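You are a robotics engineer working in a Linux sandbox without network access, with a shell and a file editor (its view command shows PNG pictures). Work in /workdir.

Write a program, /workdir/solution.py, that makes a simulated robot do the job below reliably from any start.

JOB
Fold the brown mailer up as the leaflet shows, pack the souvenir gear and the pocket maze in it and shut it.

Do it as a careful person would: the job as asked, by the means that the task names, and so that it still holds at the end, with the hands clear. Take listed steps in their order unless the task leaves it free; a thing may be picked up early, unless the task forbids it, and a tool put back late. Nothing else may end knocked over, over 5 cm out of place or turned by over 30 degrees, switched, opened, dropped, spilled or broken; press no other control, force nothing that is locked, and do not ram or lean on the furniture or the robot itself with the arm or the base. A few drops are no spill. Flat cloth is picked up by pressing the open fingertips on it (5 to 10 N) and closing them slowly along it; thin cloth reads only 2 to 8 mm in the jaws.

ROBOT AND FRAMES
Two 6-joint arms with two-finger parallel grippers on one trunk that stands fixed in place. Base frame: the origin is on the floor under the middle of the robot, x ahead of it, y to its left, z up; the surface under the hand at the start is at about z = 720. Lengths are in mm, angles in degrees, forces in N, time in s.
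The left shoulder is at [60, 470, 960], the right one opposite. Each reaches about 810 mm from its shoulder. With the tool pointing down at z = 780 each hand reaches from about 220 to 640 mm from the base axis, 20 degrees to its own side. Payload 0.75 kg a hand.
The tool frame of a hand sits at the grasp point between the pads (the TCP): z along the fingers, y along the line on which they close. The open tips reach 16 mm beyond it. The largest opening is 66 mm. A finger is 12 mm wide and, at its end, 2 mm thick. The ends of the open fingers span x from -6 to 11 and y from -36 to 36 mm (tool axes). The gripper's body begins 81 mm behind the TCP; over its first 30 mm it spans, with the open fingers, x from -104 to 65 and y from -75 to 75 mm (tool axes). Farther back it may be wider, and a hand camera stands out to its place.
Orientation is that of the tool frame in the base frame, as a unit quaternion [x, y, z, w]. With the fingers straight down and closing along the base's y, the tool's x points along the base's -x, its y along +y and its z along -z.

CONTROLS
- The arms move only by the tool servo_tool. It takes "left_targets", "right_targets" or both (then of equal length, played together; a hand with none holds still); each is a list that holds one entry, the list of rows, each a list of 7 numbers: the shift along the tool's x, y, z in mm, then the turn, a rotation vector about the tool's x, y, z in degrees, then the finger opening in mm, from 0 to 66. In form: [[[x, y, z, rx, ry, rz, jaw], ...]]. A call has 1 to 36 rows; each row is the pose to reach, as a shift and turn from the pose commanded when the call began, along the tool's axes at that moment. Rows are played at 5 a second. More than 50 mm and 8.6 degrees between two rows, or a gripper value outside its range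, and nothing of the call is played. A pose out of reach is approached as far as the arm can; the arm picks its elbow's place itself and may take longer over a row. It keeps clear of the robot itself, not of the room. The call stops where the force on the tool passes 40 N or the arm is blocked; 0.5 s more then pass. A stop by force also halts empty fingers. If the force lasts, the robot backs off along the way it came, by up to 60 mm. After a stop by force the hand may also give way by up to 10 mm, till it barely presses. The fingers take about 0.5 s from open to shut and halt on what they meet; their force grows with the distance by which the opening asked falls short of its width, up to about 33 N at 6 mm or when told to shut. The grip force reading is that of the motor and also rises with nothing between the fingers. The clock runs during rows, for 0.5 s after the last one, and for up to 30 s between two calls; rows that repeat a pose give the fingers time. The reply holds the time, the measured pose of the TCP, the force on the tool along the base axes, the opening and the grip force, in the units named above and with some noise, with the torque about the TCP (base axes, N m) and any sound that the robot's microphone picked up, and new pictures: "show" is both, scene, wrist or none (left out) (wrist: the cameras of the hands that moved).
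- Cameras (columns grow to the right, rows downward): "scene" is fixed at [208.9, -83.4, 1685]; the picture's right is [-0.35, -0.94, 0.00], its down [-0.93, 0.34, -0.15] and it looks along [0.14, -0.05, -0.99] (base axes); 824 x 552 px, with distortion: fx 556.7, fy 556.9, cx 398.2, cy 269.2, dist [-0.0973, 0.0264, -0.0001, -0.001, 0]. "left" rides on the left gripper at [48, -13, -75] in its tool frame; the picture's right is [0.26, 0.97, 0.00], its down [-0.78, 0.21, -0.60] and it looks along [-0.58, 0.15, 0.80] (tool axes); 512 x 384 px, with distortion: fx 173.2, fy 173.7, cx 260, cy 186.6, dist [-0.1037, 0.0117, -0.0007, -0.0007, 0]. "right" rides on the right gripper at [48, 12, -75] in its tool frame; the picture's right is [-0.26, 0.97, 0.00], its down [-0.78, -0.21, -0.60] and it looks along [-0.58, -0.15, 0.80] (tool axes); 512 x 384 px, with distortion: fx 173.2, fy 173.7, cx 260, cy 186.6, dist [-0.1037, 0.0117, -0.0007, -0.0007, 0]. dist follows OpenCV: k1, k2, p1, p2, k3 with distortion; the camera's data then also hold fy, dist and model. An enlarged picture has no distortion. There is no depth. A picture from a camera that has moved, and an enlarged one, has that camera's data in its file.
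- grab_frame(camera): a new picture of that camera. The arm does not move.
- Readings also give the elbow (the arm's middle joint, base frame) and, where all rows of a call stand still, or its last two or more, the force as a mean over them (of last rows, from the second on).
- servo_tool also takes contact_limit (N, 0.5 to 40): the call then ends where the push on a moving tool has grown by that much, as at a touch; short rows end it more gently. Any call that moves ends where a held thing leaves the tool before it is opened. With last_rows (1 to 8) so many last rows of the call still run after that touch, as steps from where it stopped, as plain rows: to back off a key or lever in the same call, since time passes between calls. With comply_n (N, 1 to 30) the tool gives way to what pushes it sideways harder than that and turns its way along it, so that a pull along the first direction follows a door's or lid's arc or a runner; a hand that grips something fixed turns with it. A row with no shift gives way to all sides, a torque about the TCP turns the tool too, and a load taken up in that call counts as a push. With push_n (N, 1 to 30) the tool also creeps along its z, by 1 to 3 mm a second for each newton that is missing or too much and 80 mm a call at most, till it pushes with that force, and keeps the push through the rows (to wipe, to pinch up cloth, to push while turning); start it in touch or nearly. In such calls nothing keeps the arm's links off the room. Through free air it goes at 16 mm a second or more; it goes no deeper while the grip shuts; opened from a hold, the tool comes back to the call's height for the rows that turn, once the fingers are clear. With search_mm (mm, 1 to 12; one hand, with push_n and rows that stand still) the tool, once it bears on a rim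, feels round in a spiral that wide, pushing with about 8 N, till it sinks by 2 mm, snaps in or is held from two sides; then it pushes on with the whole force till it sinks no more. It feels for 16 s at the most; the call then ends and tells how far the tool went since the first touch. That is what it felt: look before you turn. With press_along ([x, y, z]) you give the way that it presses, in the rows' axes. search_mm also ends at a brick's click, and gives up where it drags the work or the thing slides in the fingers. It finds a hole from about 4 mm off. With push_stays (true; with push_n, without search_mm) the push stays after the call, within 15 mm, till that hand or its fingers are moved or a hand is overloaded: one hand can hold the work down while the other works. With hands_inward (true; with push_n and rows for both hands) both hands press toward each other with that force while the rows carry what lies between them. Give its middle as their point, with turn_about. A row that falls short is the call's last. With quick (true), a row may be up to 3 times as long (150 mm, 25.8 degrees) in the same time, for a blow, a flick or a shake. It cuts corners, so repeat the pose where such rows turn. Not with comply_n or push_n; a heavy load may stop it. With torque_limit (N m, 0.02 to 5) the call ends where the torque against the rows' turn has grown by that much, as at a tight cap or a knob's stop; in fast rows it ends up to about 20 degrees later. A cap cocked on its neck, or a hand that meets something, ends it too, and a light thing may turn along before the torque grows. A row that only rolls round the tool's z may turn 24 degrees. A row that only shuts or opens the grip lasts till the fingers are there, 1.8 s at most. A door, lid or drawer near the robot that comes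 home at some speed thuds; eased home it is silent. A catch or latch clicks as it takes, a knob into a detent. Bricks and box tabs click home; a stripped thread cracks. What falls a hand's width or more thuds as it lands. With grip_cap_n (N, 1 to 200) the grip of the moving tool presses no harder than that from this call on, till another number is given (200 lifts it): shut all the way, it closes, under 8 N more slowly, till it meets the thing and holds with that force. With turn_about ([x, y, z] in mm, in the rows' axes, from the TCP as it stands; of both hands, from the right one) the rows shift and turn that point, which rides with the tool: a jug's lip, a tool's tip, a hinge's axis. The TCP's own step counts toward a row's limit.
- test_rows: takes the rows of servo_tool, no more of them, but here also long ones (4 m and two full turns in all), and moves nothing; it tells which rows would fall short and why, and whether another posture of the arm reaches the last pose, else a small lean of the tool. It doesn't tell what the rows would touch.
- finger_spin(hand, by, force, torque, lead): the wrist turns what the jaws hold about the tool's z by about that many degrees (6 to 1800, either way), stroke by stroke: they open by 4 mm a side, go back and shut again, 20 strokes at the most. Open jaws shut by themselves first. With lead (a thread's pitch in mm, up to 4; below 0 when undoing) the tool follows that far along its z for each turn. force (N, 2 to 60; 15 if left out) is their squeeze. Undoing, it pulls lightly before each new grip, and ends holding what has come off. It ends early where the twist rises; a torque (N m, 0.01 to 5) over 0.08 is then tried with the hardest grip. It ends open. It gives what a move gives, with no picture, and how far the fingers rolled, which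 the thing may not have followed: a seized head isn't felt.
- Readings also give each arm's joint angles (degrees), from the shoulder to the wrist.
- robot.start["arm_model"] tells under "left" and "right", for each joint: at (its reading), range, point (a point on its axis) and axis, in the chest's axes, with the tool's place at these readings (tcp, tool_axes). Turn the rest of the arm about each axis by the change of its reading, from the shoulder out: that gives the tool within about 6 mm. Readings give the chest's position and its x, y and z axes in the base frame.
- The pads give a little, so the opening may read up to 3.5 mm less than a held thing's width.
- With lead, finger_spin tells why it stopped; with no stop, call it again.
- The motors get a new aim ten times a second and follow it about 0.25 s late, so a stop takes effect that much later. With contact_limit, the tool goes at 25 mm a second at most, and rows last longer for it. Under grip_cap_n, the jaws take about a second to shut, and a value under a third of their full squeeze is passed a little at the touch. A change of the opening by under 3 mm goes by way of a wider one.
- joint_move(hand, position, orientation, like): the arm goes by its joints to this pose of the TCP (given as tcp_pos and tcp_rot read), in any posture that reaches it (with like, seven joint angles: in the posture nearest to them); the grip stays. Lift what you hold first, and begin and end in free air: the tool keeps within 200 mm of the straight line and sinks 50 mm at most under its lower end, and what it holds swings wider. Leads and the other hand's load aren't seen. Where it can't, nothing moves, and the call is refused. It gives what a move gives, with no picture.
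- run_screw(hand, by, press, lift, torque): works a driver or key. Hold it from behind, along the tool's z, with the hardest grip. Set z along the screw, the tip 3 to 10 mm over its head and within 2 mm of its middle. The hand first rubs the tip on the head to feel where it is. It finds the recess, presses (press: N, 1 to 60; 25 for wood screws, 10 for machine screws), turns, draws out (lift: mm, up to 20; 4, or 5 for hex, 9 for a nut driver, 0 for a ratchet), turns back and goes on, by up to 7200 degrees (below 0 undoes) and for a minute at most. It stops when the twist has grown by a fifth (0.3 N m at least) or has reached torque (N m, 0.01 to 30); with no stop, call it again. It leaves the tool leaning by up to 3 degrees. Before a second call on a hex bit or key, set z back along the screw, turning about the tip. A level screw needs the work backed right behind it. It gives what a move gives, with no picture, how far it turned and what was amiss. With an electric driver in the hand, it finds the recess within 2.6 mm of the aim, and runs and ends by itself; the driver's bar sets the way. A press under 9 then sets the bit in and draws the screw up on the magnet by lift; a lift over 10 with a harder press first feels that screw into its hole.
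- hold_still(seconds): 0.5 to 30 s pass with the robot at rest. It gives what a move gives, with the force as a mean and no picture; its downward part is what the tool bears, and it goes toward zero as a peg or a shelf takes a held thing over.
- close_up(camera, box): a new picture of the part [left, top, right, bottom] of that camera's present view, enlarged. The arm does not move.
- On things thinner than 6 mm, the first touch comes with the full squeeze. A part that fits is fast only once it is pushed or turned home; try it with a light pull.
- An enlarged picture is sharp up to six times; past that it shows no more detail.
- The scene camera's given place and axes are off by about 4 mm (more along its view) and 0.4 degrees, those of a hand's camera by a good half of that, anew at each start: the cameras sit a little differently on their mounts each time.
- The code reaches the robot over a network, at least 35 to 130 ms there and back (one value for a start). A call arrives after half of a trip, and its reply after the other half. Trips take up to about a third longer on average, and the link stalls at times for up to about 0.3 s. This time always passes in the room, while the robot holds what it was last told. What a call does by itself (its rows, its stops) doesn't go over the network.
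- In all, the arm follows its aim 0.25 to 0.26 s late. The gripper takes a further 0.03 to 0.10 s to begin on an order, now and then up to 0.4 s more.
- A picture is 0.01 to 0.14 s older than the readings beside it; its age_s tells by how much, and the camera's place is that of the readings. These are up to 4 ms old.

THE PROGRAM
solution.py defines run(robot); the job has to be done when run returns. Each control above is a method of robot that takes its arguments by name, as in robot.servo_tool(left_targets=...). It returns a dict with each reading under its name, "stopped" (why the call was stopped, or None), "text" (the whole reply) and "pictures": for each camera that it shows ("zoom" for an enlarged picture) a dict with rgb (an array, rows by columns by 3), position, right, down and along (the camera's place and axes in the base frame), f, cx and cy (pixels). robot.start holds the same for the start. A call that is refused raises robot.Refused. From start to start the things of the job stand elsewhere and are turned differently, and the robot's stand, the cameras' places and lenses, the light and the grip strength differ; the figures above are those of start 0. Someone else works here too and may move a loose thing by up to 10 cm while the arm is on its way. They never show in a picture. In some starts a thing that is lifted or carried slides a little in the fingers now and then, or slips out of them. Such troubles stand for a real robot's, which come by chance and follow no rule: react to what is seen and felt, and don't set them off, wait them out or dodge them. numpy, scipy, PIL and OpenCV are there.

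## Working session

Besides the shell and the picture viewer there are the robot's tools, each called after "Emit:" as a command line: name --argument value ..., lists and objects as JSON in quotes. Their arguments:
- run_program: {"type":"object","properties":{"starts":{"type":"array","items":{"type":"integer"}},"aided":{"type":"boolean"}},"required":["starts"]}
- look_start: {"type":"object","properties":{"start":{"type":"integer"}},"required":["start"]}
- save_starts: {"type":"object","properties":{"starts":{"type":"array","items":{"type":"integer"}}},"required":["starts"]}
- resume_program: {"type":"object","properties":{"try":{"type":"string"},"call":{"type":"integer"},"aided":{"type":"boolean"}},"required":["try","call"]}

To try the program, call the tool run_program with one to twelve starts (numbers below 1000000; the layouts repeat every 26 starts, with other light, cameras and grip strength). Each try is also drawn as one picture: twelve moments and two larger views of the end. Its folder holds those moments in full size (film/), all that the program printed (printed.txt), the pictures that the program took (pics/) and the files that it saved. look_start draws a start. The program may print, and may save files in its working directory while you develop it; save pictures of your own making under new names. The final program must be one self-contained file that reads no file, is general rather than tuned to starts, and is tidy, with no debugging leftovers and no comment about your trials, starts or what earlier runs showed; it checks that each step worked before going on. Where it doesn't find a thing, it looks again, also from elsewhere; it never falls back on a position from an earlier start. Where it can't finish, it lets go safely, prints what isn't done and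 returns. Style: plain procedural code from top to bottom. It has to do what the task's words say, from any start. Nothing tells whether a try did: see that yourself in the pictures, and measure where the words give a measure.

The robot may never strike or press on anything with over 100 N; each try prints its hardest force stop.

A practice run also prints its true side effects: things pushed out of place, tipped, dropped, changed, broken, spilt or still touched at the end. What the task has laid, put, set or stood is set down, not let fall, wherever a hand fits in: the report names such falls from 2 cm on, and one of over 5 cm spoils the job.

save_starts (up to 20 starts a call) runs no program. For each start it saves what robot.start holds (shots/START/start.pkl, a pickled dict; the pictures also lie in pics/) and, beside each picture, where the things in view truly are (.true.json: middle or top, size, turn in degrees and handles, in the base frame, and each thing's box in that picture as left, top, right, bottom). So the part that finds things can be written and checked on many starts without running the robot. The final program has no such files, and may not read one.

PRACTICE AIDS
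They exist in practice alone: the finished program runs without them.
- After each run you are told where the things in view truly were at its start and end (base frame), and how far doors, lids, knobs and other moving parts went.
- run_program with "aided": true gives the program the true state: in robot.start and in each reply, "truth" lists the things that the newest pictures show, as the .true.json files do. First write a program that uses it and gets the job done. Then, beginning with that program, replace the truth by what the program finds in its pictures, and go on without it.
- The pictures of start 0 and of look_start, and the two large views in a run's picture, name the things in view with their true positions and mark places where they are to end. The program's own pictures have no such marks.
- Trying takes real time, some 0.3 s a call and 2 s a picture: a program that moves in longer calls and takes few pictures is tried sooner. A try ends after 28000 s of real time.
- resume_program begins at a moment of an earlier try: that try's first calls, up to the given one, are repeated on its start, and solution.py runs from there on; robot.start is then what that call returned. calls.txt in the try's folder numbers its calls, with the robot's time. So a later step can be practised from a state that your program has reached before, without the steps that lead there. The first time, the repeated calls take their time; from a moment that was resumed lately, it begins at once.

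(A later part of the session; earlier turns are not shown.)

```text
start 103: the program ran to its end; ended at 1194 s after 563 calls; force stops 0; side effects: none; picture: runs/078_start103/film.png
truly, at the start (base frame, mm): brown mailer middle [336.0, 153.0, 721.0], turned -106.0 degrees; souvenir gear middle [371.0, -122.0, 728.0], turned -50.0 degrees; brown mailer inside top [339.0, 152.0, 723.0], turned -106.0 degrees; pocket maze middle [258.0, -39.0, 731.0], turned 12.0 degrees; brown mailer right inner wall middle [285.0, -23.0, 721.0], turned to 0.0 degrees (shut 90.0, open 0.0); brown mailer right wall top middle [294.0, 8.0, 721.0], turned to -0.0 degrees (shut 90.0, open 0.0); brown mailer right back ear middle [383.0, 27.0, 721.0], turned to -0.0 degrees (shut 90.0, open 0.0); brown mailer right outer wall middle [303.0, 40.0, 721.0], turned to -0.0 degrees (shut 90.0, open 0.0); brown mailer right lid wing middle [465.0, 13.0, 721.0], turned to 0.0 degrees (shut 90.0, open 0.0); brown mailer right front ear middle [228.0, 72.0, 721.0], turned to -0.0 degrees (shut 90.0, open 0.0); brown mailer back wall middle [415.0, 130.0, 721.0], turned to -0.0 degrees (shut 90.0, open 0.0); brown mailer left outer wall middle [369.0, 266.0, 721.0], turned to 0.0 degrees (shut 90.0, open 0.0); brown mailer left wall top middle [378.0, 298.0, 721.0], turned to 0.0 degrees (shut 90.0, open 0.0); brown mailer lid middle [492.0, 108.0, 721.0], turned to -0.0 degrees (shut 90.0, open 0.0); brown mailer left back ear middle [443.0, 234.0, 721.0], turned to 0.0 degrees (shut 90.0, open 0.0); brown mailer left inner wall middle [387.0, 329.0, 721.0], turned to 0.0 degrees (shut 90.0, open 0.0)
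truly, at the end (base frame, mm): brown mailer left wall top middle [337.0, 128.0, 781.0], turned to 83.1 degrees (shut 90.0, open 0.0); brown mailer left outer wall middle [337.0, 131.0, 751.0], turned to 89.6 degrees (shut 90.0, open 0.0); brown mailer left inner wall middle [337.0, 124.0, 752.0], turned to 96.1 degrees (shut 90.0, open 0.0); brown mailer left lid wing middle [339.0, 118.0, 757.0], turned to 94.9 degrees (shut 90.0, open 0.0); brown mailer right wall top middle [347.0, -43.0, 781.0], turned to 83.8 degrees (shut 90.0, open 0.0); brown mailer lid middle [342.0, 43.0, 778.0], turned to 91.3 degrees (shut 90.0, open 0.0); brown mailer right outer wall middle [347.0, -46.0, 751.0], turned to 89.6 degrees (shut 90.0, open 0.0); brown mailer right inner wall middle [346.0, -39.0, 752.0], turned to 95.4 degrees (shut 90.0, open 0.0); brown mailer front wall middle [289.0, 40.0, 751.0], turned to 89.0 degrees (shut 90.0, open 0.0); brown mailer tuck flap middle [292.0, 40.0, 750.0], turned to 88.3 degrees (shut 90.0, open 0.0); mailer leaflet middle [738.0, 184.0, 853.0], turned -95.0 degrees
truly, parts that move: brown mailer right inner wall turns from 90 (shut) to 0 (open) degrees: 0 at the start, 0 to 110.4 on the way, 95.4 at the end; brown mailer right wall top turns from 90 (shut) to 0 (open) degrees: -0 at the start, -0 to 92.6 on the way, 83.8 at the end; brown mailer right back ear turns from 90 (shut) to 0 (open) degrees: -0 at the start, -18.6 to 142.3 on the way, 89.5 at the end; brown mailer right outer wall turns from 90 (shut) to 0 (open) degrees: -0 at the start, -0.2 to 90.6 on the way, 89.6 at the end; brown mailer right lid wing turns from 90 (shut) to 0 (open) degrees: 0 at the start, -3 to 158.2 on the way, 92.5 at the end; brown mailer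 right front ear turns from 90 (shut) to 0 (open) degrees: -0 at the start, -14.9 to 143.4 on the way, 89.4 at the end; brown mailer back wall turns from 90 (shut) to 0 (open) degrees: -0 at the start, -0.1 to 142.9 on the way, 91.3 at the end; brown mailer left outer wall turns from 90 (shut) to 0 (open) degrees: 0 at the start, -0.2 to 90.5 on the way, 89.6 at the end
Done.

start 104: the program ran to its end; ended at 1262 s after 598 calls; force stops 0; side effects: none; picture: runs/078_start104/film.png
truly, at the start (base frame, mm): brown mailer middle [318.0, -67.0, 721.0], turned -59.0 degrees; souvenir gear middle [303.0, -281.0, 728.0], turned 103.0 degrees; brown mailer inside top [321.0, -65.0, 723.0], turned -59.0 degrees; pocket maze middle [506.0, -253.0, 728.0], turned -45.0 degrees; brown mailer left back ear middle [331.0, 67.0, 721.0], turned to 0.0 degrees (shut 90.0, open 0.0); brown mailer back wall middle [388.0, -25.0, 721.0], turned to -0.0 degrees (shut 90.0, open 0.0); brown mailer left lid wing middle [406.0, 101.0, 721.0], turned to 0.0 degrees (shut 90.0, open 0.0); brown mailer left outer wall middle [257.0, 34.0, 721.0], turned to -0.0 degrees (shut 90.0, open 0.0); brown mailer lid middle [457.0, 17.0, 721.0], turned to -0.0 degrees (shut 90.0, open 0.0); brown mailer left wall top middle [240.0, 62.0, 721.0], turned to 0.0 degrees (shut 90.0, open 0.0); brown mailer left inner wall middle [223.0, 89.0, 721.0], turned to 0.0 degrees (shut 90.0, open 0.0); brown mailer tuck flap middle [522.0, 56.0, 721.0], turned to -0.0 degrees (shut 90.0, open 0.0); brown mailer left front ear middle [193.0, -17.0, 721.0], turned to -0.0 degrees (shut 90.0, open 0.0); brown mailer right back ear middle [443.0, -118.0, 721.0], turned to 0.0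 degrees (shut 90.0, open 0.0); brown mailer front wall middle [248.0, -110.0, 721.0], turned to 0.0 degrees (shut 90.0, open 0.0); brown mailer right lid wing middle [508.0, -68.0, 721.0], turned to 0.0 degrees (shut 90.0, open 0.0)
truly, at the end (base frame, mm): brown mailer left wall top middle [339.0, 127.0, 781.0], turned to 84.3 degrees (shut 90.0, open 0.0); purple plug middle [350.0, 418.0, 728.0], turned -90.0 degrees; brown mailer left outer wall middle [339.0, 130.0, 751.0], turned to 89.6 degrees (shut 90.0, open 0.0); brown mailer left inner wall middle [340.0, 123.0, 752.0], turned to 95.0 degrees (shut 90.0, open 0.0); brown mailer left lid wing middle [341.0, 117.0, 757.0], turned to 94.4 degrees (shut 90.0, open 0.0); purple lead middle [243.0, 455.0, 723.0]; purple plug middle [350.0, 492.0, 728.0], turned -90.0 degrees; brown mailer lid middle [344.0, 42.0, 778.0], turned to 91.3 degrees (shut 90.0, open 0.0); brown mailer right wall top middle [348.0, -43.0, 781.0], turned to 79.3 degrees (shut 90.0, open 0.0); brown mailer right outer wall middle [348.0, -46.0, 751.0], turned to 89.6 degrees (shut 90.0, open 0.0); brown mailer front wall middle [291.0, 39.0, 751.0], turned to 89.0 degrees (shut 90.0, open 0.0); brown mailer tuck flap middle [294.0, 40.0, 750.0], turned to 88.3 degrees (shut 90.0, open 0.0); brown mailer back wall middle [395.0, 44.0, 751.0], turned to 91.3 degrees (shut 90.0, open 0.0); brown mailer right inner wall middle [347.0, -39.0, 753.0], turned to 99.9 degrees (shut 90.0, open 0.0); mailer leaflet middle [687.0, -80.0, 853.0], turned -90.0 degrees
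truly, parts that move: brown mailer left back ear turns from 90 (shut) to 0 (open) degrees: 0 at the start, -15.2 to 137.7 on the way, 89.5 at the end; brown mailer back wall turns from 90 (shut) to 0 (open) degrees: -0 at the start, -0.1 to 142.5 on the way, 91.3 at the end; brown mailer left lid wing turns from 90 (shut) to 0 (open) degrees: 0 at the start, 0 to 160.5 on the way, 94.4 at the end; brown mailer left outer wall turns from 90 (shut) to 0 (open) degrees: -0 at the start, -0.2 to 90.5 on the way, 89.6 at the end; brown mailer lid turns from 90 (shut) to 0 (open) degrees: -0 at the start, -2.9 to 91.4 on the way, 91.3 at the end; brown mailer left wall top turns from 90 (shut) to 0 (open) degrees: 0 at the start, -0.9 to 90.6 on the way, 84.3 at the end; brown mailer left inner wall turns from 90 (shut) to 0 (open) degrees: 0 at the start, 0 to 108.3 on the way, 95 at the end; brown mailer tuck flap turns from 90 (shut) to 0 (open) degrees: -0 at the start, -0 to 120.9 on the way, 88.3 at the end
Done.

start 105: the program ran to its end; ended at 1184 s after 581 calls; force stops 0; side effects: none; picture: runs/078_start105/film.png
truly, at the start (base frame, mm): brown mailer middle [388.0, 223.0, 721.0], turned -64.0 degrees; souvenir gear middle [458.0, -71.0, 728.0], turned -57.0 degrees; brown mailer inside top [391.0, 224.0, 723.0], turned -64.0 degrees; pocket maze middle [569.0, 41.0, 728.0], turned 149.0 degrees; brown mailer left outer wall middle [337.0, 329.0, 721.0], turned to -0.0 degrees (shut 90.0, open 0.0); brown mailer left back ear middle [414.0, 355.0, 721.0], turned to 0.0 degrees (shut 90.0, open 0.0); brown mailer left wall top middle [322.0, 359.0, 721.0], turned to 0.0 degrees (shut 90.0, open 0.0); brown mailer back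 wall middle [462.0, 258.0, 721.0], turned to -0.0 degrees (shut 90.0, open 0.0); brown mailer left inner wall middle [308.0, 388.0, 721.0], turned to 0.0 degrees (shut 90.0, open 0.0); brown mailer left front ear middle [268.0, 285.0, 721.0], turned to -0.0 degrees (shut 90.0, open 0.0); brown mailer left lid wing middle [492.0, 382.0, 721.0], turned to 0.0 degrees (shut 90.0, open 0.0); brown mailer front wall middle [314.0, 187.0, 721.0], turned to 0.0 degrees (shut 90.0, open 0.0); brown mailer lid middle [534.0, 293.0, 721.0], turned to -0.0 degrees (shut 90.0, open 0.0); brown mailer right back ear middle [507.0, 160.0, 721.0], turned to 0.0 degrees (shut 90.0, open 0.0); brown mailer right outer wall middle [439.0, 116.0, 721.0], turned to -0.0 degrees (shut 90.0, open 0.0); brown mailer tuck flap middle [603.0, 326.0, 721.0], turned to -0.0 degrees (shut 90.0, open 0.0)
truly, at the end (base frame, mm): brown mailer middle [385.0, 48.0, 721.0], turned -92.0 degrees; souvenir gear middle [522.0, -69.0, 728.0], turned -76.0 degrees; brown mailer inside top [389.0, 47.0, 723.0], turned -92.0 degrees; pocket maze middle [491.0, -131.0, 728.0], turned 122.0 degrees; brown mailer left inner wall middle [391.0, 201.0, 789.0], turned to 15.2 degrees (shut 90.0, open 0.0); brown mailer left wall top middle [391.0, 183.0, 763.0], turned to 0.9 degrees (shut 90.0, open 0.0); brown mailer left lid wing middle [453.0, 143.0, 831.0], turned to 14.7 degrees (shut 90.0, open 0.0); brown mailer left front ear middle [355.0, 137.0, 752.0], turned to 81.3 degrees (shut 90.0, open 0.0); brown mailer left outer wall middle [390.0, 158.0, 741.0], turned to 41.2 degrees (shut 90.0, open 0.0); brown mailer left back ear middle [424.0, 135.0, 753.0], turned to 80.0 degrees (shut 90.0,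 open 0.0); brown mailer right wall top middle [380.0, -78.0, 771.0], turned to 41.2 degrees (shut 90.0, open 0.0); brown mailer right inner wall middle [381.0, -50.0, 783.0], turned to 69.9 degrees (shut 90.0, open 0.0); brown mailer right lid wing middle [451.0, -54.0, 831.0], turned to 1.4 degrees (shut 90.0, open 0.0); brown mailer tuck flap middle [466.0, 44.0, 906.0], turned to 0.2 degrees (shut 90.0, open 0.0); brown mailer right outer wall middle [381.0, -60.0, 744.0], turned to 50.7 degrees (shut 90.0, open 0.0); brown mailer front wall middle [329.0, 50.0, 750.0], turned to 83.0 degrees (shut 90.0, open 0.0)
truly, parts that move: brown mailer left outer wall turns from 90 (shut) to 0 (open) degrees: -0 at the start, -0.2 to 87.5 on the way, 41.2 at the end; brown mailer left back ear turns from 90 (shut) to 0 (open) degrees: 0 at the start, -16.1 to 137.7 on the way, 80 at the end; brown mailer left wall top turns from 90 (shut) to 0 (open) degrees: 0 at the start, 0 to 8.4 on the way, 0.9 at the end; brown mailer back wall turns from 90 (shut) to 0 (open) degrees: -0 at the start, -0.1 to 142.8 on the way, 80.5 at the end; brown mailer left inner wall turns from 90 (shut) to 0 (open) degrees: 0 at the start, 0 to 36.5 on the way, 15.2 at the end; brown mailer left front ear turns from 90 (shut) to 0 (open) degrees: -0 at the start, -13.4 to 139.7 on the way, 81.3 at the end; brown mailer left lid wing turns from 90 (shut) to 0 (open) degrees: 0 at the start, 0 to 36.6 on the way, 14.7 at the end; brown mailer front wall turns from 90 (shut) to 0 (open) degrees: 0 at the start, 0 to 141.3 on the way, 83 at the end
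Stopped: the right wall's tabs are not in their slots. Not done: fold the mailer; pack the gear and the maze; shut the mailer

start 106: the program ran to its end; ended at 1252 s after 583 calls; force stops 0; side effects: none; picture: runs/078_start106/film.png
truly, at the start (base frame, mm): brown mailer middle [335.0, 81.0, 721.0], turned -109.0 degrees; souvenir gear middle [293.0, -111.0, 731.0], turned -66.0 degrees; brown mailer inside top [339.0, 79.0, 723.0], turned -109.0 degrees; pocket maze middle [559.0, -127.0, 728.0], turned -70.0 degrees; brown mailer front wall middle [258.0, 107.0, 722.0], turned to -0.0 degrees (shut 90.0, open 0.0); brown mailer right inner wall middle [276.0, -93.0, 721.0], turned to 0.0 degrees (shut 90.0, open 0.0); brown mailer left outer wall middle [374.0, 192.0, 721.0], turned to 0.0 degrees (shut 90.0, open 0.0); brown mailer back wall middle [413.0, 54.0, 721.0], turned to -0.0 degrees (shut 90.0, open 0.0); brown mailer right back ear middle [377.0, -48.0, 721.0], turned to -0.0 degrees (shut 90.0, open 0.0); brown mailer left front ear middle [294.0, 209.0, 721.0], turned to -0.0 degrees (shut 90.0, open 0.0); brown mailer right wall top middle [287.0, -62.0, 721.0], turned to 0.0 degrees (shut 90.0, open 0.0); brown mailer right lid wing middle [458.0, -65.0, 721.0], turned to 0.0 degrees (shut 90.0, open 0.0); brown mailer left back ear middle [447.0, 157.0, 721.0], turned to 0.0 degrees (shut 90.0, open 0.0); brown mailer left wall top middle [384.0, 223.0, 721.0], turned to 0.0 degrees (shut 90.0, open 0.0); brown mailer right outer wall middle [297.0, -31.0, 721.0], turned to -0.0 degrees (shut 90.0, open 0.0); brown mailer right front ear middle [224.0, 4.0, 722.0], turned to -0.0 degrees (shut 90.0, open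 0.0)
truly, at the end (base frame, mm): brown mailer left wall top middle [334.0, 124.0, 781.0], turned to 83.4 degrees (shut 90.0, open 0.0); brown mailer left outer wall middle [334.0, 127.0, 751.0], turned to 89.6 degrees (shut 90.0, open 0.0); brown mailer left inner wall middle [335.0, 120.0, 752.0], turned to 95.9 degrees (shut 90.0, open 0.0); brown mailer left lid wing middle [336.0, 114.0, 757.0], turned to 93.6 degrees (shut 90.0, open 0.0); brown mailer right wall top middle [347.0, -46.0, 781.0], turned to 83.5 degrees (shut 90.0, open 0.0); brown mailer lid middle [341.0, 39.0, 778.0], turned to 91.3 degrees (shut 90.0, open 0.0); brown mailer right outer wall middle [347.0, -50.0, 751.0], turned to 89.6 degrees (shut 90.0, open 0.0); brown mailer right inner wall middle [347.0, -43.0, 752.0], turned to 95.8 degrees (shut 90.0, open 0.0); brown mailer tuck flap middle [291.0, 35.0, 750.0], turned to 88.3 degrees (shut 90.0, open 0.0); brown mailer front wall middle [288.0, 35.0, 751.0], turned to 89.0 degrees (shut 90.0, open 0.0); brown mailer back wall middle [392.0, 42.0, 751.0], turned to 91.3 degrees (shut 90.0, open 0.0); mailer leaflet middle [742.0, 231.0, 853.0], turned -95.0 degrees
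truly, parts that move: brown mailer front wall turns from 90 (shut) to 0 (open) degrees: -0 at the start, -0 to 142 on the way, 89 at the end; brown mailer right inner wall turns from 90 (shut) to 0 (open) degrees: 0 at the start, -0.2 to 108.7 on the way, 95.8 at the end; brown mailer left outer wall turns from 90 (shut) to 0 (open) degrees: 0 at the start, -0.2 to 90.5 on the way, 89.6 at the end; brown mailer back wall turns from 90 (shut) to 0 (open) degrees: -0 at the start, -0.1 to 142.9 on the way, 91.3 at the end; brown mailer right back ear turns from 90 (shut) to 0 (open) degrees: -0 at the start, -18.6 to 138 on the way, 89.5 at the end; brown mailer left front ear turns from 90 (shut) to 0 (open) degrees: -0 at the start, -14.8 to 138.9 on the way, 89.4 at the end; brown mailer right wall top turns from 90 (shut) to 0 (open) degrees: 0 at the start, 0 to 83.5 on the way, 83.5 at the end; brown mailer right lid wing turns from 90 (shut) to 0 (open) degrees: 0 at the start, -1.6 to 158.5 on the way, 93 at the end
Done.

start 107: the program ran to its end; ended at 1349 s after 668 calls; force stops 1, the hardest at 40 N; side effects: none; picture: runs/078_start107/film.png
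truly, at the start (base frame, mm): brown mailer middle [299.0, 157.0, 721.0], turned -68.0 degrees; souvenir gear middle [404.0, -101.0, 728.0], turned 23.0 degrees; brown mailer inside top [303.0, 158.0, 723.0], turned -68.0 degrees; pocket maze middle [526.0, -84.0, 728.0], turned 65.0 degrees; brown mailer right inner wall middle [368.0, -13.0, 721.0], turned to 0.0 degrees (shut 90.0, open 0.0); brown mailer right wall top middle [356.0, 17.0, 721.0], turned to 0.0 degrees (shut 90.0, open 0.0); brown mailer right outer wall middle [344.0, 48.0, 721.0], turned to -0.0 degrees (shut 90.0, open 0.0); brown mailer right front ear middle [265.0, 27.0, 721.0], turned to -0.0 degrees (shut 90.0, open 0.0); brown mailer left back ear middle [333.0, 287.0, 721.0], turned to 0.0 degrees (shut 90.0, open 0.0); brown mailer left lid wing middle [413.0, 309.0, 721.0], turned to 0.0 degrees (shut 90.0, open 0.0); brown mailer back wall middle [376.0, 188.0, 721.0], turned to -0.0 degrees (shut 90.0, open 0.0); brown mailer lid middle [450.0, 218.0, 721.0], turned to -0.0 degrees (shut 90.0, open 0.0); brown mailer left outer wall middle [255.0, 266.0, 721.0], turned to -0.0 degrees (shut 90.0, open 0.0); brown mailer right back ear middle [415.0, 87.0, 721.0], turned to 0.0 degrees (shut 90.0, open 0.0); brown mailer left wall top middle [243.0, 297.0, 721.0], turned to 0.0 degrees (shut 90.0, open 0.0); brown mailer left inner wall middle [231.0, 327.0, 721.0], turned to 0.0 degrees (shut 90.0, open 0.0)
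truly, at the end (base frame, mm): brown mailer left wall top middle [339.0, 125.0, 781.0], turned to 82.7 degrees (shut 90.0, open 0.0); brown mailer left outer wall middle [338.0, 128.0, 751.0], turned to 89.6 degrees (shut 90.0, open 0.0); brown mailer left inner wall middle [339.0, 121.0, 752.0], turned to 96.6 degrees (shut 90.0, open 0.0); brown mailer left lid wing middle [340.0, 116.0, 757.0], turned to 92.3 degrees (shut 90.0, open 0.0); brown mailer right wall top middle [343.0, -45.0, 781.0], turned to 79.1 degrees (shut 90.0, open 0.0); brown mailer lid middle [341.0, 40.0, 778.0], turned to 91.3 degrees (shut 90.0, open 0.0); brown mailer right outer wall middle [343.0, -49.0, 751.0], turned to 89.6 degrees (shut 90.0, open 0.0); brown mailer right inner wall middle [342.0, -42.0, 753.0], turned to 100.1 degrees (shut 90.0, open 0.0); brown mailer front wall middle [288.0, 38.0, 751.0], turned to 89.0 degrees (shut 90.0, open 0.0); brown mailer tuck flap middle [291.0, 39.0, 750.0], turned to 88.3 degrees (shut 90.0, open 0.0); brown mailer right lid wing middle [343.0, -37.0, 757.0], turned to 91.5 degrees (shut 90.0, open 0.0); brown mailer back wall middle [392.0, 41.0, 751.0], turned to 91.3 degrees (shut 90.0, open 0.0); purple plug middle [400.0, 568.0, 728.0], turned -90.0 degrees; purple lead middle [293.0, 605.0, 723.0]
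truly, parts that move: brown mailer right inner wall turns from 90 (shut) to 0 (open) degrees: 0 at the start, -0.1 to 110.4 on the way, 100.1 at the end; brown mailer right wall top turns from 90 (shut) to 0 (open) degrees: 0 at the start, 0 to 80.8 on the way, 79.1 at the end; brown mailer right outer wall turns from 90 (shut) to 0 (open) degrees: -0 at the start, -0.2 to 90.5 on the way, 89.6 at the end; brown mailer right front ear turns from 90 (shut) to 0 (open) degrees: -0 at the start, -17.5 to 140.7 on the way, 89.5 at the end; brown mailer left back ear turns from 90 (shut) to 0 (open) degrees: 0 at the start, -15.7 to 136.5 on the way, 89.5 at the end; brown mailer left lid wing turns from 90 (shut) to 0 (open) degrees: 0 at the start, 0 to 157.2 on the way, 92.3 at the end; brown mailer back wall turns from 90 (shut) to 0 (open) degrees: -0 at the start, -0.1 to 142.7 on the way, 91.3 at the end; brown mailer lid turns from 90 (shut) to 0 (open) degrees: -0 at the start, -3.4 to 91.3 on the way, 91.3 at the end
The step broke off: stopped in row 26 (left hand): the force on the tool passed its limit at 40 N (the readings are from after the stop); the commanded pose is now the measured one
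The step broke off: the pocket maze could not be moved
Done.

start 108: the program ran to its end; ended at 1043 s after 506 calls; force stops 0; side effects: none; picture: runs/078_start108/film.png
truly, at the start (base frame, mm): brown mailer middle [325.0, -11.0, 721.0], turned -58.0 degrees; souvenir gear middle [286.0, -186.0, 730.0], turned 99.0 degrees; brown mailer inside top [328.0, -9.0, 723.0], turned -58.0 degrees; pocket maze middle [531.0, -117.0, 728.0], turned -58.0 degrees; brown mailer back wall middle [394.0, 33.0, 721.0], turned to -0.0 degrees (shut 90.0, open 0.0); brown mailer left back ear middle [335.0, 124.0, 721.0], turned to 0.0 degrees (shut 90.0, open 0.0); brown mailer left outer wall middle [262.0, 89.0, 721.0], turned to -0.0 degrees (shut 90.0, open 0.0); brown mailer lid middle [462.0, 76.0, 721.0], turned to -0.0 degrees (shut 90.0, open 0.0); brown mailer left wall top middle [244.0, 117.0, 721.0], turned to 0.0 degrees (shut 90.0, open 0.0); brown mailer left lid wing middle [410.0, 160.0, 721.0], turned to 0.0 degrees (shut 90.0, open 0.0); brown mailer front wall middle [256.0, -55.0, 721.0], turned to -0.0 degrees (shut 90.0, open 0.0); brown mailer right back ear middle [451.0, -59.0, 721.0], turned to 0.0 degrees (shut 90.0, open 0.0); brown mailer left front ear middle [199.0, 37.0, 721.0], turned to -0.0 degrees (shut 90.0, open 0.0); brown mailer right outer wall middle [388.0, -110.0, 721.0], turned to -0.0 degrees (shut 90.0, open 0.0); brown mailer left inner wall middle [227.0, 144.0, 721.0], turned to 0.0 degrees (shut 90.0, open 0.0); brown mailer right lid wing middle [515.0, -7.0, 721.0], turned to 0.0 degrees (shut 90.0, open 0.0)
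truly, at the end (base frame, mm): brown mailer middle [379.0, 39.0, 721.0], turned -91.0 degrees; souvenir gear middle [489.0, -132.0, 728.0], turned 90.0 degrees; brown mailer inside top [383.0, 38.0, 723.0], turned -91.0 degrees; brown mailer left inner wall middle [382.0, 194.0, 787.0], turned to 14.8 degrees (shut 90.0, open 0.0); brown mailer left wall top middle [382.0, 175.0, 761.0], turned to 1.0 degrees (shut 90.0, open 0.0); brown mailer left lid wing middle [446.0, 135.0, 831.0], turned to 14.9 degrees (shut 90.0, open 0.0); brown mailer left front ear middle [347.0, 129.0, 752.0], turned to 79.3 degrees (shut 90.0, open 0.0); brown mailer left outer wall middle [381.0, 150.0, 740.0], turned to 39.6 degrees (shut 90.0, open 0.0); brown mailer left back ear middle [416.0, 126.0, 753.0], turned to 80.4 degrees (shut 90.0, open 0.0); brown mailer right wall top middle [376.0, -86.0, 771.0], turned to 41.6 degrees (shut 90.0, open 0.0); brown mailer right inner wall middle [377.0, -58.0, 783.0], turned to 69.0 degrees (shut 90.0, open 0.0); brown mailer right lid wing middle [447.0, -62.0, 830.0], turned to 1.4 degrees (shut 90.0, open 0.0); brown mailer right outer wall middle [376.0, -68.0, 745.0], turned to 51.9 degrees (shut 90.0, open 0.0); brown mailer tuck flap middle [461.0, 37.0, 906.0], turned to 0.3 degrees (shut 90.0, open 0.0); brown mailer right front ear middle [343.0, -49.0, 752.0], turned to 82.5 degrees (shut 90.0, open 0.0); brown mailer lid middle [449.0, 37.0, 830.0], turned to 0.6 degrees (shut 90.0, open 0.0)
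truly, parts that move: brown mailer back wall turns from 90 (shut) to 0 (open) degrees: -0 at the start, -0.1 to 142.1 on the way, 80.3 at the end; brown mailer left back ear turns from 90 (shut) to 0 (open) degrees: 0 at the start, -14.7 to 138.7 on the way, 80.4 at the end; brown mailer left outer wall turns from 90 (shut) to 0 (open) degrees: -0 at the start, -0.2 to 85.6 on the way, 39.6 at the end; brown mailer lid turns from 90 (shut) to 0 (open) degrees: -0 at the start, -0.4 to 6.6 on the way, 0.6 at the end; brown mailer left wall top turns from 90 (shut) to 0 (open) degrees: 0 at the start, 0 to 9.5 on the way, 1 at the end; brown mailer left lid wing turns from 90 (shut) to 0 (open) degrees: 0 at the start, 0 to 36.7 on the way, 14.9 at the end; brown mailer front wall turns from 90 (shut) to 0 (open) degrees: -0 at the start, -0 to 140.9 on the way, 82.7 at the end; brown mailer right back ear turns from 90 (shut) to 0 (open) degrees: 0 at the start, -16.8 to 134.3 on the way, 79 at the end
The step broke off: a row fell short
The right hand is not back at rest: a row fell short
The left hand is not back at rest: a row fell short
Stopped: a row fell short. Not done: fold the mailer; pack the gear and the maze; shut the mailer

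start 109: the program ran to its end; ended at 1267 s after 603 calls; force stops 1, the hardest at 40 N; side effects: none; picture: runs/078_start109/film.png
truly, at the start (base frame, mm): brown mailer middle [289.0, 23.0, 721.0], turned -113.0 degrees; souvenir gear middle [323.0, -282.0, 728.0], turned 63.0 degrees; brown mailer inside top [293.0, 21.0, 723.0], turned -113.0 degrees; pocket maze middle [437.0, -141.0, 731.0], turned 165.0 degrees; brown mailer left back ear middle [405.0, 91.0, 721.0], turned to 0.0 degrees (shut 90.0, open 0.0); brown mailer left lid wing middle [477.0, 51.0, 721.0], turned to 0.0 degrees (shut 90.0, open 0.0); brown mailer back wall middle [365.0, -9.0, 721.0], turned to -0.0 degrees (shut 90.0, open 0.0); brown mailer lid middle [439.0, -40.0, 721.0], turned to -0.0 degrees (shut 90.0, open 0.0); brown mailer left outer wall middle [334.0, 132.0, 721.0], turned to -0.0 degrees (shut 90.0, open 0.0); brown mailer left wall top middle [347.0, 162.0, 721.0], turned to -0.0 degrees (shut 90.0, open 0.0); brown mailer tuck flap middle [510.0, -69.0, 721.0], turned to 0.0 degrees (shut 90.0, open 0.0); brown mailer left inner wall middle [359.0, 192.0, 721.0], turned to -0.0 degrees (shut 90.0, open 0.0); brown mailer right lid wing middle [402.0, -131.0, 721.0], turned to -0.0 degrees (shut 90.0, open 0.0); brown mailer right back ear middle [322.0, -108.0, 721.0], turned to 0.0 degrees (shut 90.0, open 0.0); brown mailer left front ear middle [256.0, 153.0, 721.0], turned to -0.0 degrees (shut 90.0, open 0.0); brown mailer front wall middle [214.0, 54.0, 721.0], turned to -0.0 degrees (shut 90.0, open 0.0)
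truly, at the end (base frame, mm): brown mailer left wall top middle [332.0, 123.0, 781.0], turned to 82.5 degrees (shut 90.0, open 0.0); brown mailer left outer wall middle [332.0, 126.0, 751.0], turned to 89.6 degrees (shut 90.0, open 0.0); brown mailer left inner wall middle [332.0, 119.0, 752.0], turned to 96.8 degrees (shut 90.0, open 0.0); brown mailer left lid wing middle [333.0, 114.0, 757.0], turned to 93.3 degrees (shut 90.0, open 0.0); purple plug middle [400.0, 468.0, 728.0], turned -90.0 degrees; brown mailer right wall top middle [342.0, -47.0, 781.0], turned to 83.1 degrees (shut 90.0, open 0.0); brown mailer lid middle [337.0, 38.0, 778.0], turned to 91.3 degrees (shut 90.0, open 0.0); brown mailer right outer wall middle [343.0, -50.0, 751.0], turned to 89.6 degrees (shut 90.0, open 0.0); brown mailer right inner wall middle [342.0, -43.0, 752.0], turned to 96.1 degrees (shut 90.0, open 0.0); brown mailer tuck flap middle [287.0, 35.0, 750.0], turned to 88.3 degrees (shut 90.0, open 0.0); brown mailer front wall middle [284.0, 35.0, 751.0], turned to 89.0 degrees (shut 90.0, open 0.0)
truly, parts that move: brown mailer left back ear turns from 90 (shut) to 0 (open) degrees: 0 at the start, -18.3 to 140 on the way, 89.5 at the end; brown mailer left lid wing turns from 90 (shut) to 0 (open) degrees: 0 at the start, 0 to 159.8 on the way, 93.3 at the end; brown mailer back wall turns from 90 (shut) to 0 (open) degrees: -0 at the start, -0.1 to 143.7 on the way, 91.3 at the end; brown mailer lid turns from 90 (shut) to 0 (open) degrees: -0 at the start, -2.4 to 91.3 on the way, 91.3 at the end; brown mailer left outer wall turns from 90 (shut) to 0 (open) degrees: -0 at the start, -0.3 to 90.5 on the way, 89.6 at the end; brown mailer left wall top turns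 from 90 (shut) to 0 (open) degrees: -0 at the start, -0 to 93.1 on the way, 82.5 at the end; brown mailer tuck flap turns from 90 (shut) to 0 (open) degrees: 0 at the start, 0 to 121.3 on the way, 88.3 at the end; brown mailer left inner wall turns from 90 (shut) to 0 (open) degrees: -0 at the start, -0.1 to 100.4 on the way, 96.8 at the end
The step broke off: stopped in row 7 (right hand): the force on the tool passed its limit at 40 N (the readings are from after the stop); the commanded pose is now the measured one
Done.

start 110: the program ran to its end; ended at 1226 s after 583 calls; force stops 0; side effects: none; picture: runs/078_start110/film.png
truly, at the start (base frame, mm): brown mailer middle [307.0, -39.0, 721.0], turned -83.0 degrees; souvenir gear middle [231.0, -217.0, 728.0], turned 16.0 degrees; brown mailer inside top [311.0, -39.0, 723.0], turned -83.0 degrees; pocket maze middle [491.0, -206.0, 728.0], turned 146.0 degrees; brown mailer back wall middle [388.0, -29.0, 721.0], turned to -0.0 degrees (shut 90.0, open 0.0); brown mailer left back ear middle [373.0, 78.0, 721.0], turned to 0.0 degrees (shut 90.0, open 0.0); brown mailer left outer wall middle [292.0, 78.0, 721.0], turned to -0.0 degrees (shut 90.0, open 0.0); brown mailer left wall top middle [287.0, 110.0, 721.0], turned to 0.0 degrees (shut 90.0, open 0.0); brown mailer left lid wing middle [456.0, 80.0, 721.0], turned to 0.0 degrees (shut 90.0, open 0.0); brown mailer lid middle [468.0, -18.0, 721.0], turned to -0.0 degrees (shut 90.0, open 0.0); brown mailer left inner wall middle [283.0, 142.0, 721.0], turned to 0.0 degrees (shut 90.0, open 0.0); brown mailer front wall middle [226.0, -50.0, 721.0], turned to 0.0 degrees (shut 90.0, open 0.0); brown mailer left front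 ear middle [213.0, 57.0, 721.0], turned to -0.0 degrees (shut 90.0, open 0.0); brown mailer right inner wall middle [330.0, -221.0, 721.0], turned to 0.0 degrees (shut 90.0, open 0.0); brown mailer right back ear middle [401.0, -136.0, 721.0], turned to 0.0 degrees (shut 90.0, open 0.0); brown mailer right wall top middle [326.0, -189.0, 721.0], turned to 0.0 degrees (shut 90.0, open 0.0)
truly, at the end (base frame, mm): brown mailer middle [341.0, 41.0, 721.0], turned -89.0 degrees; brown mailer left wall top middle [339.0, 127.0, 781.0], turned to 83.1 degrees (shut 90.0, open 0.0); brown mailer left outer wall middle [339.0, 130.0, 751.0], turned to 89.6 degrees (shut 90.0, open 0.0); brown mailer left inner wall middle [339.0, 123.0, 752.0], turned to 96.2 degrees (shut 90.0, open 0.0); brown mailer left lid wing middle [341.0, 117.0, 757.0], turned to 93.4 degrees (shut 90.0, open 0.0); purple plug middle [350.0, 468.0, 728.0], turned -90.0 degrees; brown mailer right wall top middle [344.0, -44.0, 781.0], turned to 82.2 degrees (shut 90.0, open 0.0); purple lead middle [243.0, 505.0, 723.0]; brown mailer lid middle [342.0, 41.0, 778.0], turned to 91.3 degrees (shut 90.0, open 0.0); brown mailer right outer wall middle [344.0, -47.0, 751.0], turned to 89.6 degrees (shut 90.0, open 0.0); purple plug middle [350.0, 542.0, 728.0], turned -90.0 degrees; brown mailer right inner wall middle [343.0, -40.0, 752.0], turned to 97.0 degrees (shut 90.0, open 0.0); brown mailer front wall middle [288.0, 40.0, 751.0], turned to 89.0 degrees (shut 90.0, open 0.0); brown mailer tuck flap middle [292.0, 40.0, 750.0], turned to 88.3 degrees (shut 90.0, open 0.0); brown mailer right lid wing middle [344.0, -34.0, 757.0], turned to 93.5 degrees (shut 90.0, open 0.0); brown mailer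 back wall middle [393.0, 43.0, 751.0], turned to 91.3 degrees (shut 90.0, open 0.0)
truly, parts that move: brown mailer back wall turns from 90 (shut) to 0 (open) degrees: -0 at the start, -0.1 to 142.5 on the way, 91.3 at the end; brown mailer left back ear turns from 90 (shut) to 0 (open) degrees: 0 at the start, -15.2 to 135.4 on the way, 89.5 at the end; brown mailer left outer wall turns from 90 (shut) to 0 (open) degrees: -0 at the start, -0.2 to 90.5 on the way, 89.6 at the end; brown mailer left wall top turns from 90 (shut) to 0 (open) degrees: 0 at the start, 0 to 90.9 on the way, 83.1 at the end; brown mailer left lid wing turns from 90 (shut) to 0 (open) degrees: 0 at the start, 0 to 159.3 on the way, 93.4 at the end; brown mailer lid turns from 90 (shut) to 0 (open) degrees: -0 at the start, -3 to 91.4 on the way, 91.3 at the end; brown mailer left inner wall turns from 90 (shut) to 0 (open) degrees: 0 at the start, 0 to 105.6 on the way, 96.2 at the end; brown mailer front wall turns from 90 (shut) to 0 (open) degrees: 0 at the start, 0 to 143.6 on the way, 89 at the end
Done.

start 111: the program ran to its end; ended at 1270 s after 599 calls; force stops 0; side effects: none; picture: runs/078_start111/film.png
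truly, at the start (base frame, mm): brown mailer middle [388.0, 144.0, 721.0], turned -90.0 degrees; souvenir gear middle [359.0, -144.0, 728.0], turned -164.0 degrees; brown mailer inside top [392.0, 144.0, 723.0], turned -90.0 degrees; pocket maze middle [507.0, -49.0, 728.0], turned 144.0 degrees; brown mailer right inner wall middle [387.0, -39.0, 721.0], turned to 0.0 degrees (shut 90.0, open 0.0); brown mailer right wall top middle [387.0, -7.0, 721.0], turned to 0.0 degrees (shut 90.0, open 0.0); brown mailer right outer wall middle [387.0, 26.0, 721.0], turned to -0.0 degrees (shut 90.0, open 0.0); brown mailer right front ear middle [307.0, 37.0, 721.0], turned to -0.0 degrees (shut 90.0, open 0.0); brown mailer left outer wall middle [389.0, 262.0, 721.0], turned to -0.0 degrees (shut 90.0, open 0.0); brown mailer left front ear middle [308.0, 253.0, 721.0], turned to -0.0 degrees (shut 90.0, open 0.0); brown mailer left wall top middle [389.0, 295.0, 721.0], turned to 0.0 degrees (shut 90.0, open 0.0); brown mailer front wall middle [306.0, 145.0, 721.0], turned to 0.0 degrees (shut 90.0, open 0.0); brown mailer right back ear middle [468.0, 36.0, 721.0], turned to 0.0 degrees (shut 90.0, open 0.0); brown mailer left back ear middle [469.0, 252.0, 721.0], turned to 0.0 degrees (shut 90.0, open 0.0); brown mailer left inner wall middle [389.0, 327.0, 721.0], turned to 0.0 degrees (shut 90.0, open 0.0); brown mailer back wall middle [470.0, 144.0, 721.0], turned to -0.0 degrees (shut 90.0, open 0.0)
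truly, at the end (base frame, mm): brown mailer left wall top middle [343.0, 123.0, 781.0], turned to 83.5 degrees (shut 90.0, open 0.0); brown mailer left outer wall middle [343.0, 127.0, 751.0], turned to 89.6 degrees (shut 90.0, open 0.0); brown mailer left inner wall middle [343.0, 120.0, 752.0], turned to 95.7 degrees (shut 90.0, open 0.0); brown mailer left lid wing middle [344.0, 114.0, 757.0], turned to 92.6 degrees (shut 90.0, open 0.0); brown mailer right wall top middle [348.0, -47.0, 781.0], turned to 81.8 degrees (shut 90.0, open 0.0); brown mailer lid middle [346.0, 38.0, 778.0], turned to 91.3 degrees (shut 90.0, open 0.0); brown mailer right outer wall middle [348.0, -50.0, 751.0], turned to 89.6 degrees (shut 90.0, open 0.0); brown mailer right inner wall middle [348.0, -43.0, 752.0], turned to 97.4 degrees (shut 90.0, open 0.0); brown mailer front wall middle [293.0, 37.0, 751.0], turned to 89.0 degrees (shut 90.0, open 0.0); brown mailer tuck flap middle [296.0, 37.0, 750.0], turned to 88.3 degrees (shut 90.0, open 0.0); brown mailer back wall middle [397.0, 40.0, 751.0], turned to 91.3 degrees (shut 90.0, open 0.0)
truly, parts that move: brown mailer right inner wall turns from 90 (shut) to 0 (open) degrees: 0 at the start, -0.3 to 109.4 on the way, 97.4 at the end; brown mailer right wall top turns from 90 (shut) to 0 (open) degrees: 0 at the start, 0 to 82.8 on the way, 81.8 at the end; brown mailer right outer wall turns from 90 (shut) to 0 (open) degrees: -0 at the start, -0.2 to 90.5 on the way, 89.6 at the end; brown mailer right front ear turns from 90 (shut) to 0 (open) degrees: -0 at the start, -14.3 to 144.5 on the way, 89.5 at the end; brown mailer left outer wall turns from 90 (shut) to 0 (open) degrees: -0 at the start, -0.2 to 90.5 on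 the way, 89.6 at the end; brown mailer left front ear turns from 90 (shut) to 0 (open) degrees: -0 at the start, -14.3 to 140.7 on the way, 89.4 at the end; brown mailer left wall top turns from 90 (shut) to 0 (open) degrees: 0 at the start, 0 to 91.5 on the way, 83.5 at the end; brown mailer front wall turns from 90 (shut) to 0 (open) degrees: 0 at the start, 0 to 141.7 on the way, 89 at the end
Done.
```

```bash
cd /workdir; ls runs/078_start105 runs/078_start105/film; cat runs/078_start105/printed.txt; echo; cat runs/078_start108/printed.txt; tail -150 runs/078_start108/calls.txt | awk '{printf "%s %s %s; ", $1,$2,substr($4,1,5)}'; ls runs/078_start108/pics | tail -30
```

```text
runs/078_start105:
calls.txt
film
film.png
pics
printed.txt
solution.py

runs/078_start105/film:
00_0s.png
01_48s.png
02_89s.png
03_139s.png
04_193s.png
05_272s.png
06_425s.png
07_585s.png
08_724s.png
09_849s.png
10_1047s.png
11_1184s.png
Stopped: the right wall's tabs are not in their slots. Not done: fold the mailer; pack the gear and the maze; shut the mailer

The step broke off: a row fell short
The right hand is not back at rest: a row fell short
The left hand is not back at rest: a row fell short
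Stopped: a row fell short. Not done: fold the mailer; pack the gear and the maze; shut the mailer
353 707.0 servo; 354 708.2 servo; 355 712.2 servo; 356 712.3 grab_; 357 714.0 servo; 358 715.8 servo; 359 716.8 servo; 360 718.8 servo; 361 723.5 servo; 362 724.3 joint; 363 725.5 servo; 364 725.6 grab_; 365 727.5 servo; 366 729.1 servo; 367 730.9 servo; 368 731.6 servo; 369 732.8 servo; 370 737.9 servo; 371 738.0 grab_; 372 742.9 servo; 373 744.3 servo; 374 745.1 servo; 375 746.1 servo; 376 747.1 servo; 377 749.1 servo; 378 755.9 servo; 379 759.5 hold_; 380 761.9 servo; 381 763.1 servo; 382 767.9 servo; 383 768.0 grab_; 384 769.6 servo; 385 769.7 grab_; 386 774.0 servo; 387 777.0 servo; 388 779.2 servo; 389 782.8 hold_; 390 784.6 servo; 391 786.0 servo; 392 793.6 servo; 393 799.0 servo; 394 801.2 servo; 395 803.2 servo; 396 805.0 servo; 397 807.6 hold_; 398 811.0 servo; 399 811.8 servo; 400 817.4 servo; 401 819.0 servo; 402 822.3 servo; 403 823.9 servo; 404 827.1 servo; 405 828.7 servo; 406 832.5 servo; 407 833.7 servo; 408 835.5 servo; 409 837.2 servo; 410 842.4 servo; 411 842.5 grab_; 412 843.9 servo; 413 844.0 grab_; 414 845.4 servo; 415 847.2 servo; 416 847.9 servo; 417 849.7 servo; 418 854.6 servo; 419 855.5 joint; 420 857.1 servo; 421 857.1 grab_; 422 859.1 servo; 423 860.7 servo; 424 862.5 servo; 425 863.4 servo; 426 864.8 servo; 427 869.6 servo; 428 869.7 grab_; 429 874.7 servo; 430 877.7 servo; 431 879.3 servo; 432 882.9 hold_; 433 884.5 servo; 434 886.0 servo; 435 894.1 servo; 436 895.1 servo; 437 897.3 servo; 438 901.1 servo; 439 905.2 servo; 440 906.2 servo; 441 909.5 servo; 442 911.1 servo; 443 913.9 servo; 444 915.5 servo; 445 918.7 servo; 446 920.3 servo; 447 924.1 servo; 448 925.3 servo; 449 927.1 servo; 450 928.9 servo; 451 933.9 servo; 452 934.0 grab_; 453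 935.6 servo; 454 935.7 grab_; 455 937.2 servo; 456 939.0 servo; 457 939.8 servo; 458 941.6 servo; 459 946.5 servo; 460 947.4 joint; 461 949.0 servo; 462 949.0 grab_; 463 951.0 servo; 464 952.6 servo; 465 954.6 servo; 466 955.4 servo; 467 956.6 servo; 468 961.5 servo; 469 961.5 grab_; 470 966.5 servo; 471 969.5 servo; 472 971.1 servo; 473 974.7 hold_; 474 976.5 servo; 475 977.9 servo; 476 986.1 servo; 477 986.9 servo; 478 989.1 servo; 479 992.9 servo; 480 996.9 servo; 481 998.4 servo; 482 1001.4 servo; 483 1003.0 servo; 484 1005.8 servo; 485 1007.4 servo; 486 1010.6 servo; 487 1012.2 servo; 488 1016.0 servo; 489 1016.8 servo; 490 1017.7 servo; 491 1018.6 servo; 492 1020.1 servo; 493 1020.9 servo; 494 1022.9 servo; 495 1024.7 servo; 496 1029.0 servo; 497 1029.8 joint; 498 1030.9 servo; 499 1032.5 servo; 500 1034.3 servo; 501 1041.9 servo; 502 1042.7 joint; 386_right.json
386_right.png
393_left.json
393_left.png
403_left.json
403_left.png
411_left.json
411_left.png
419_right.json
419_right.png
431_right.json
431_right.png
433_right.json
433_right.png
461_right.json
461_right.png
463_right.json
463_right.png
471_left.json
471_left.png
479_right.json
479_right.png
504_right.json
504_right.png
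506_right.json
506_right.png
514_left.json
514_left.png
522_right.json
522_right.png
```

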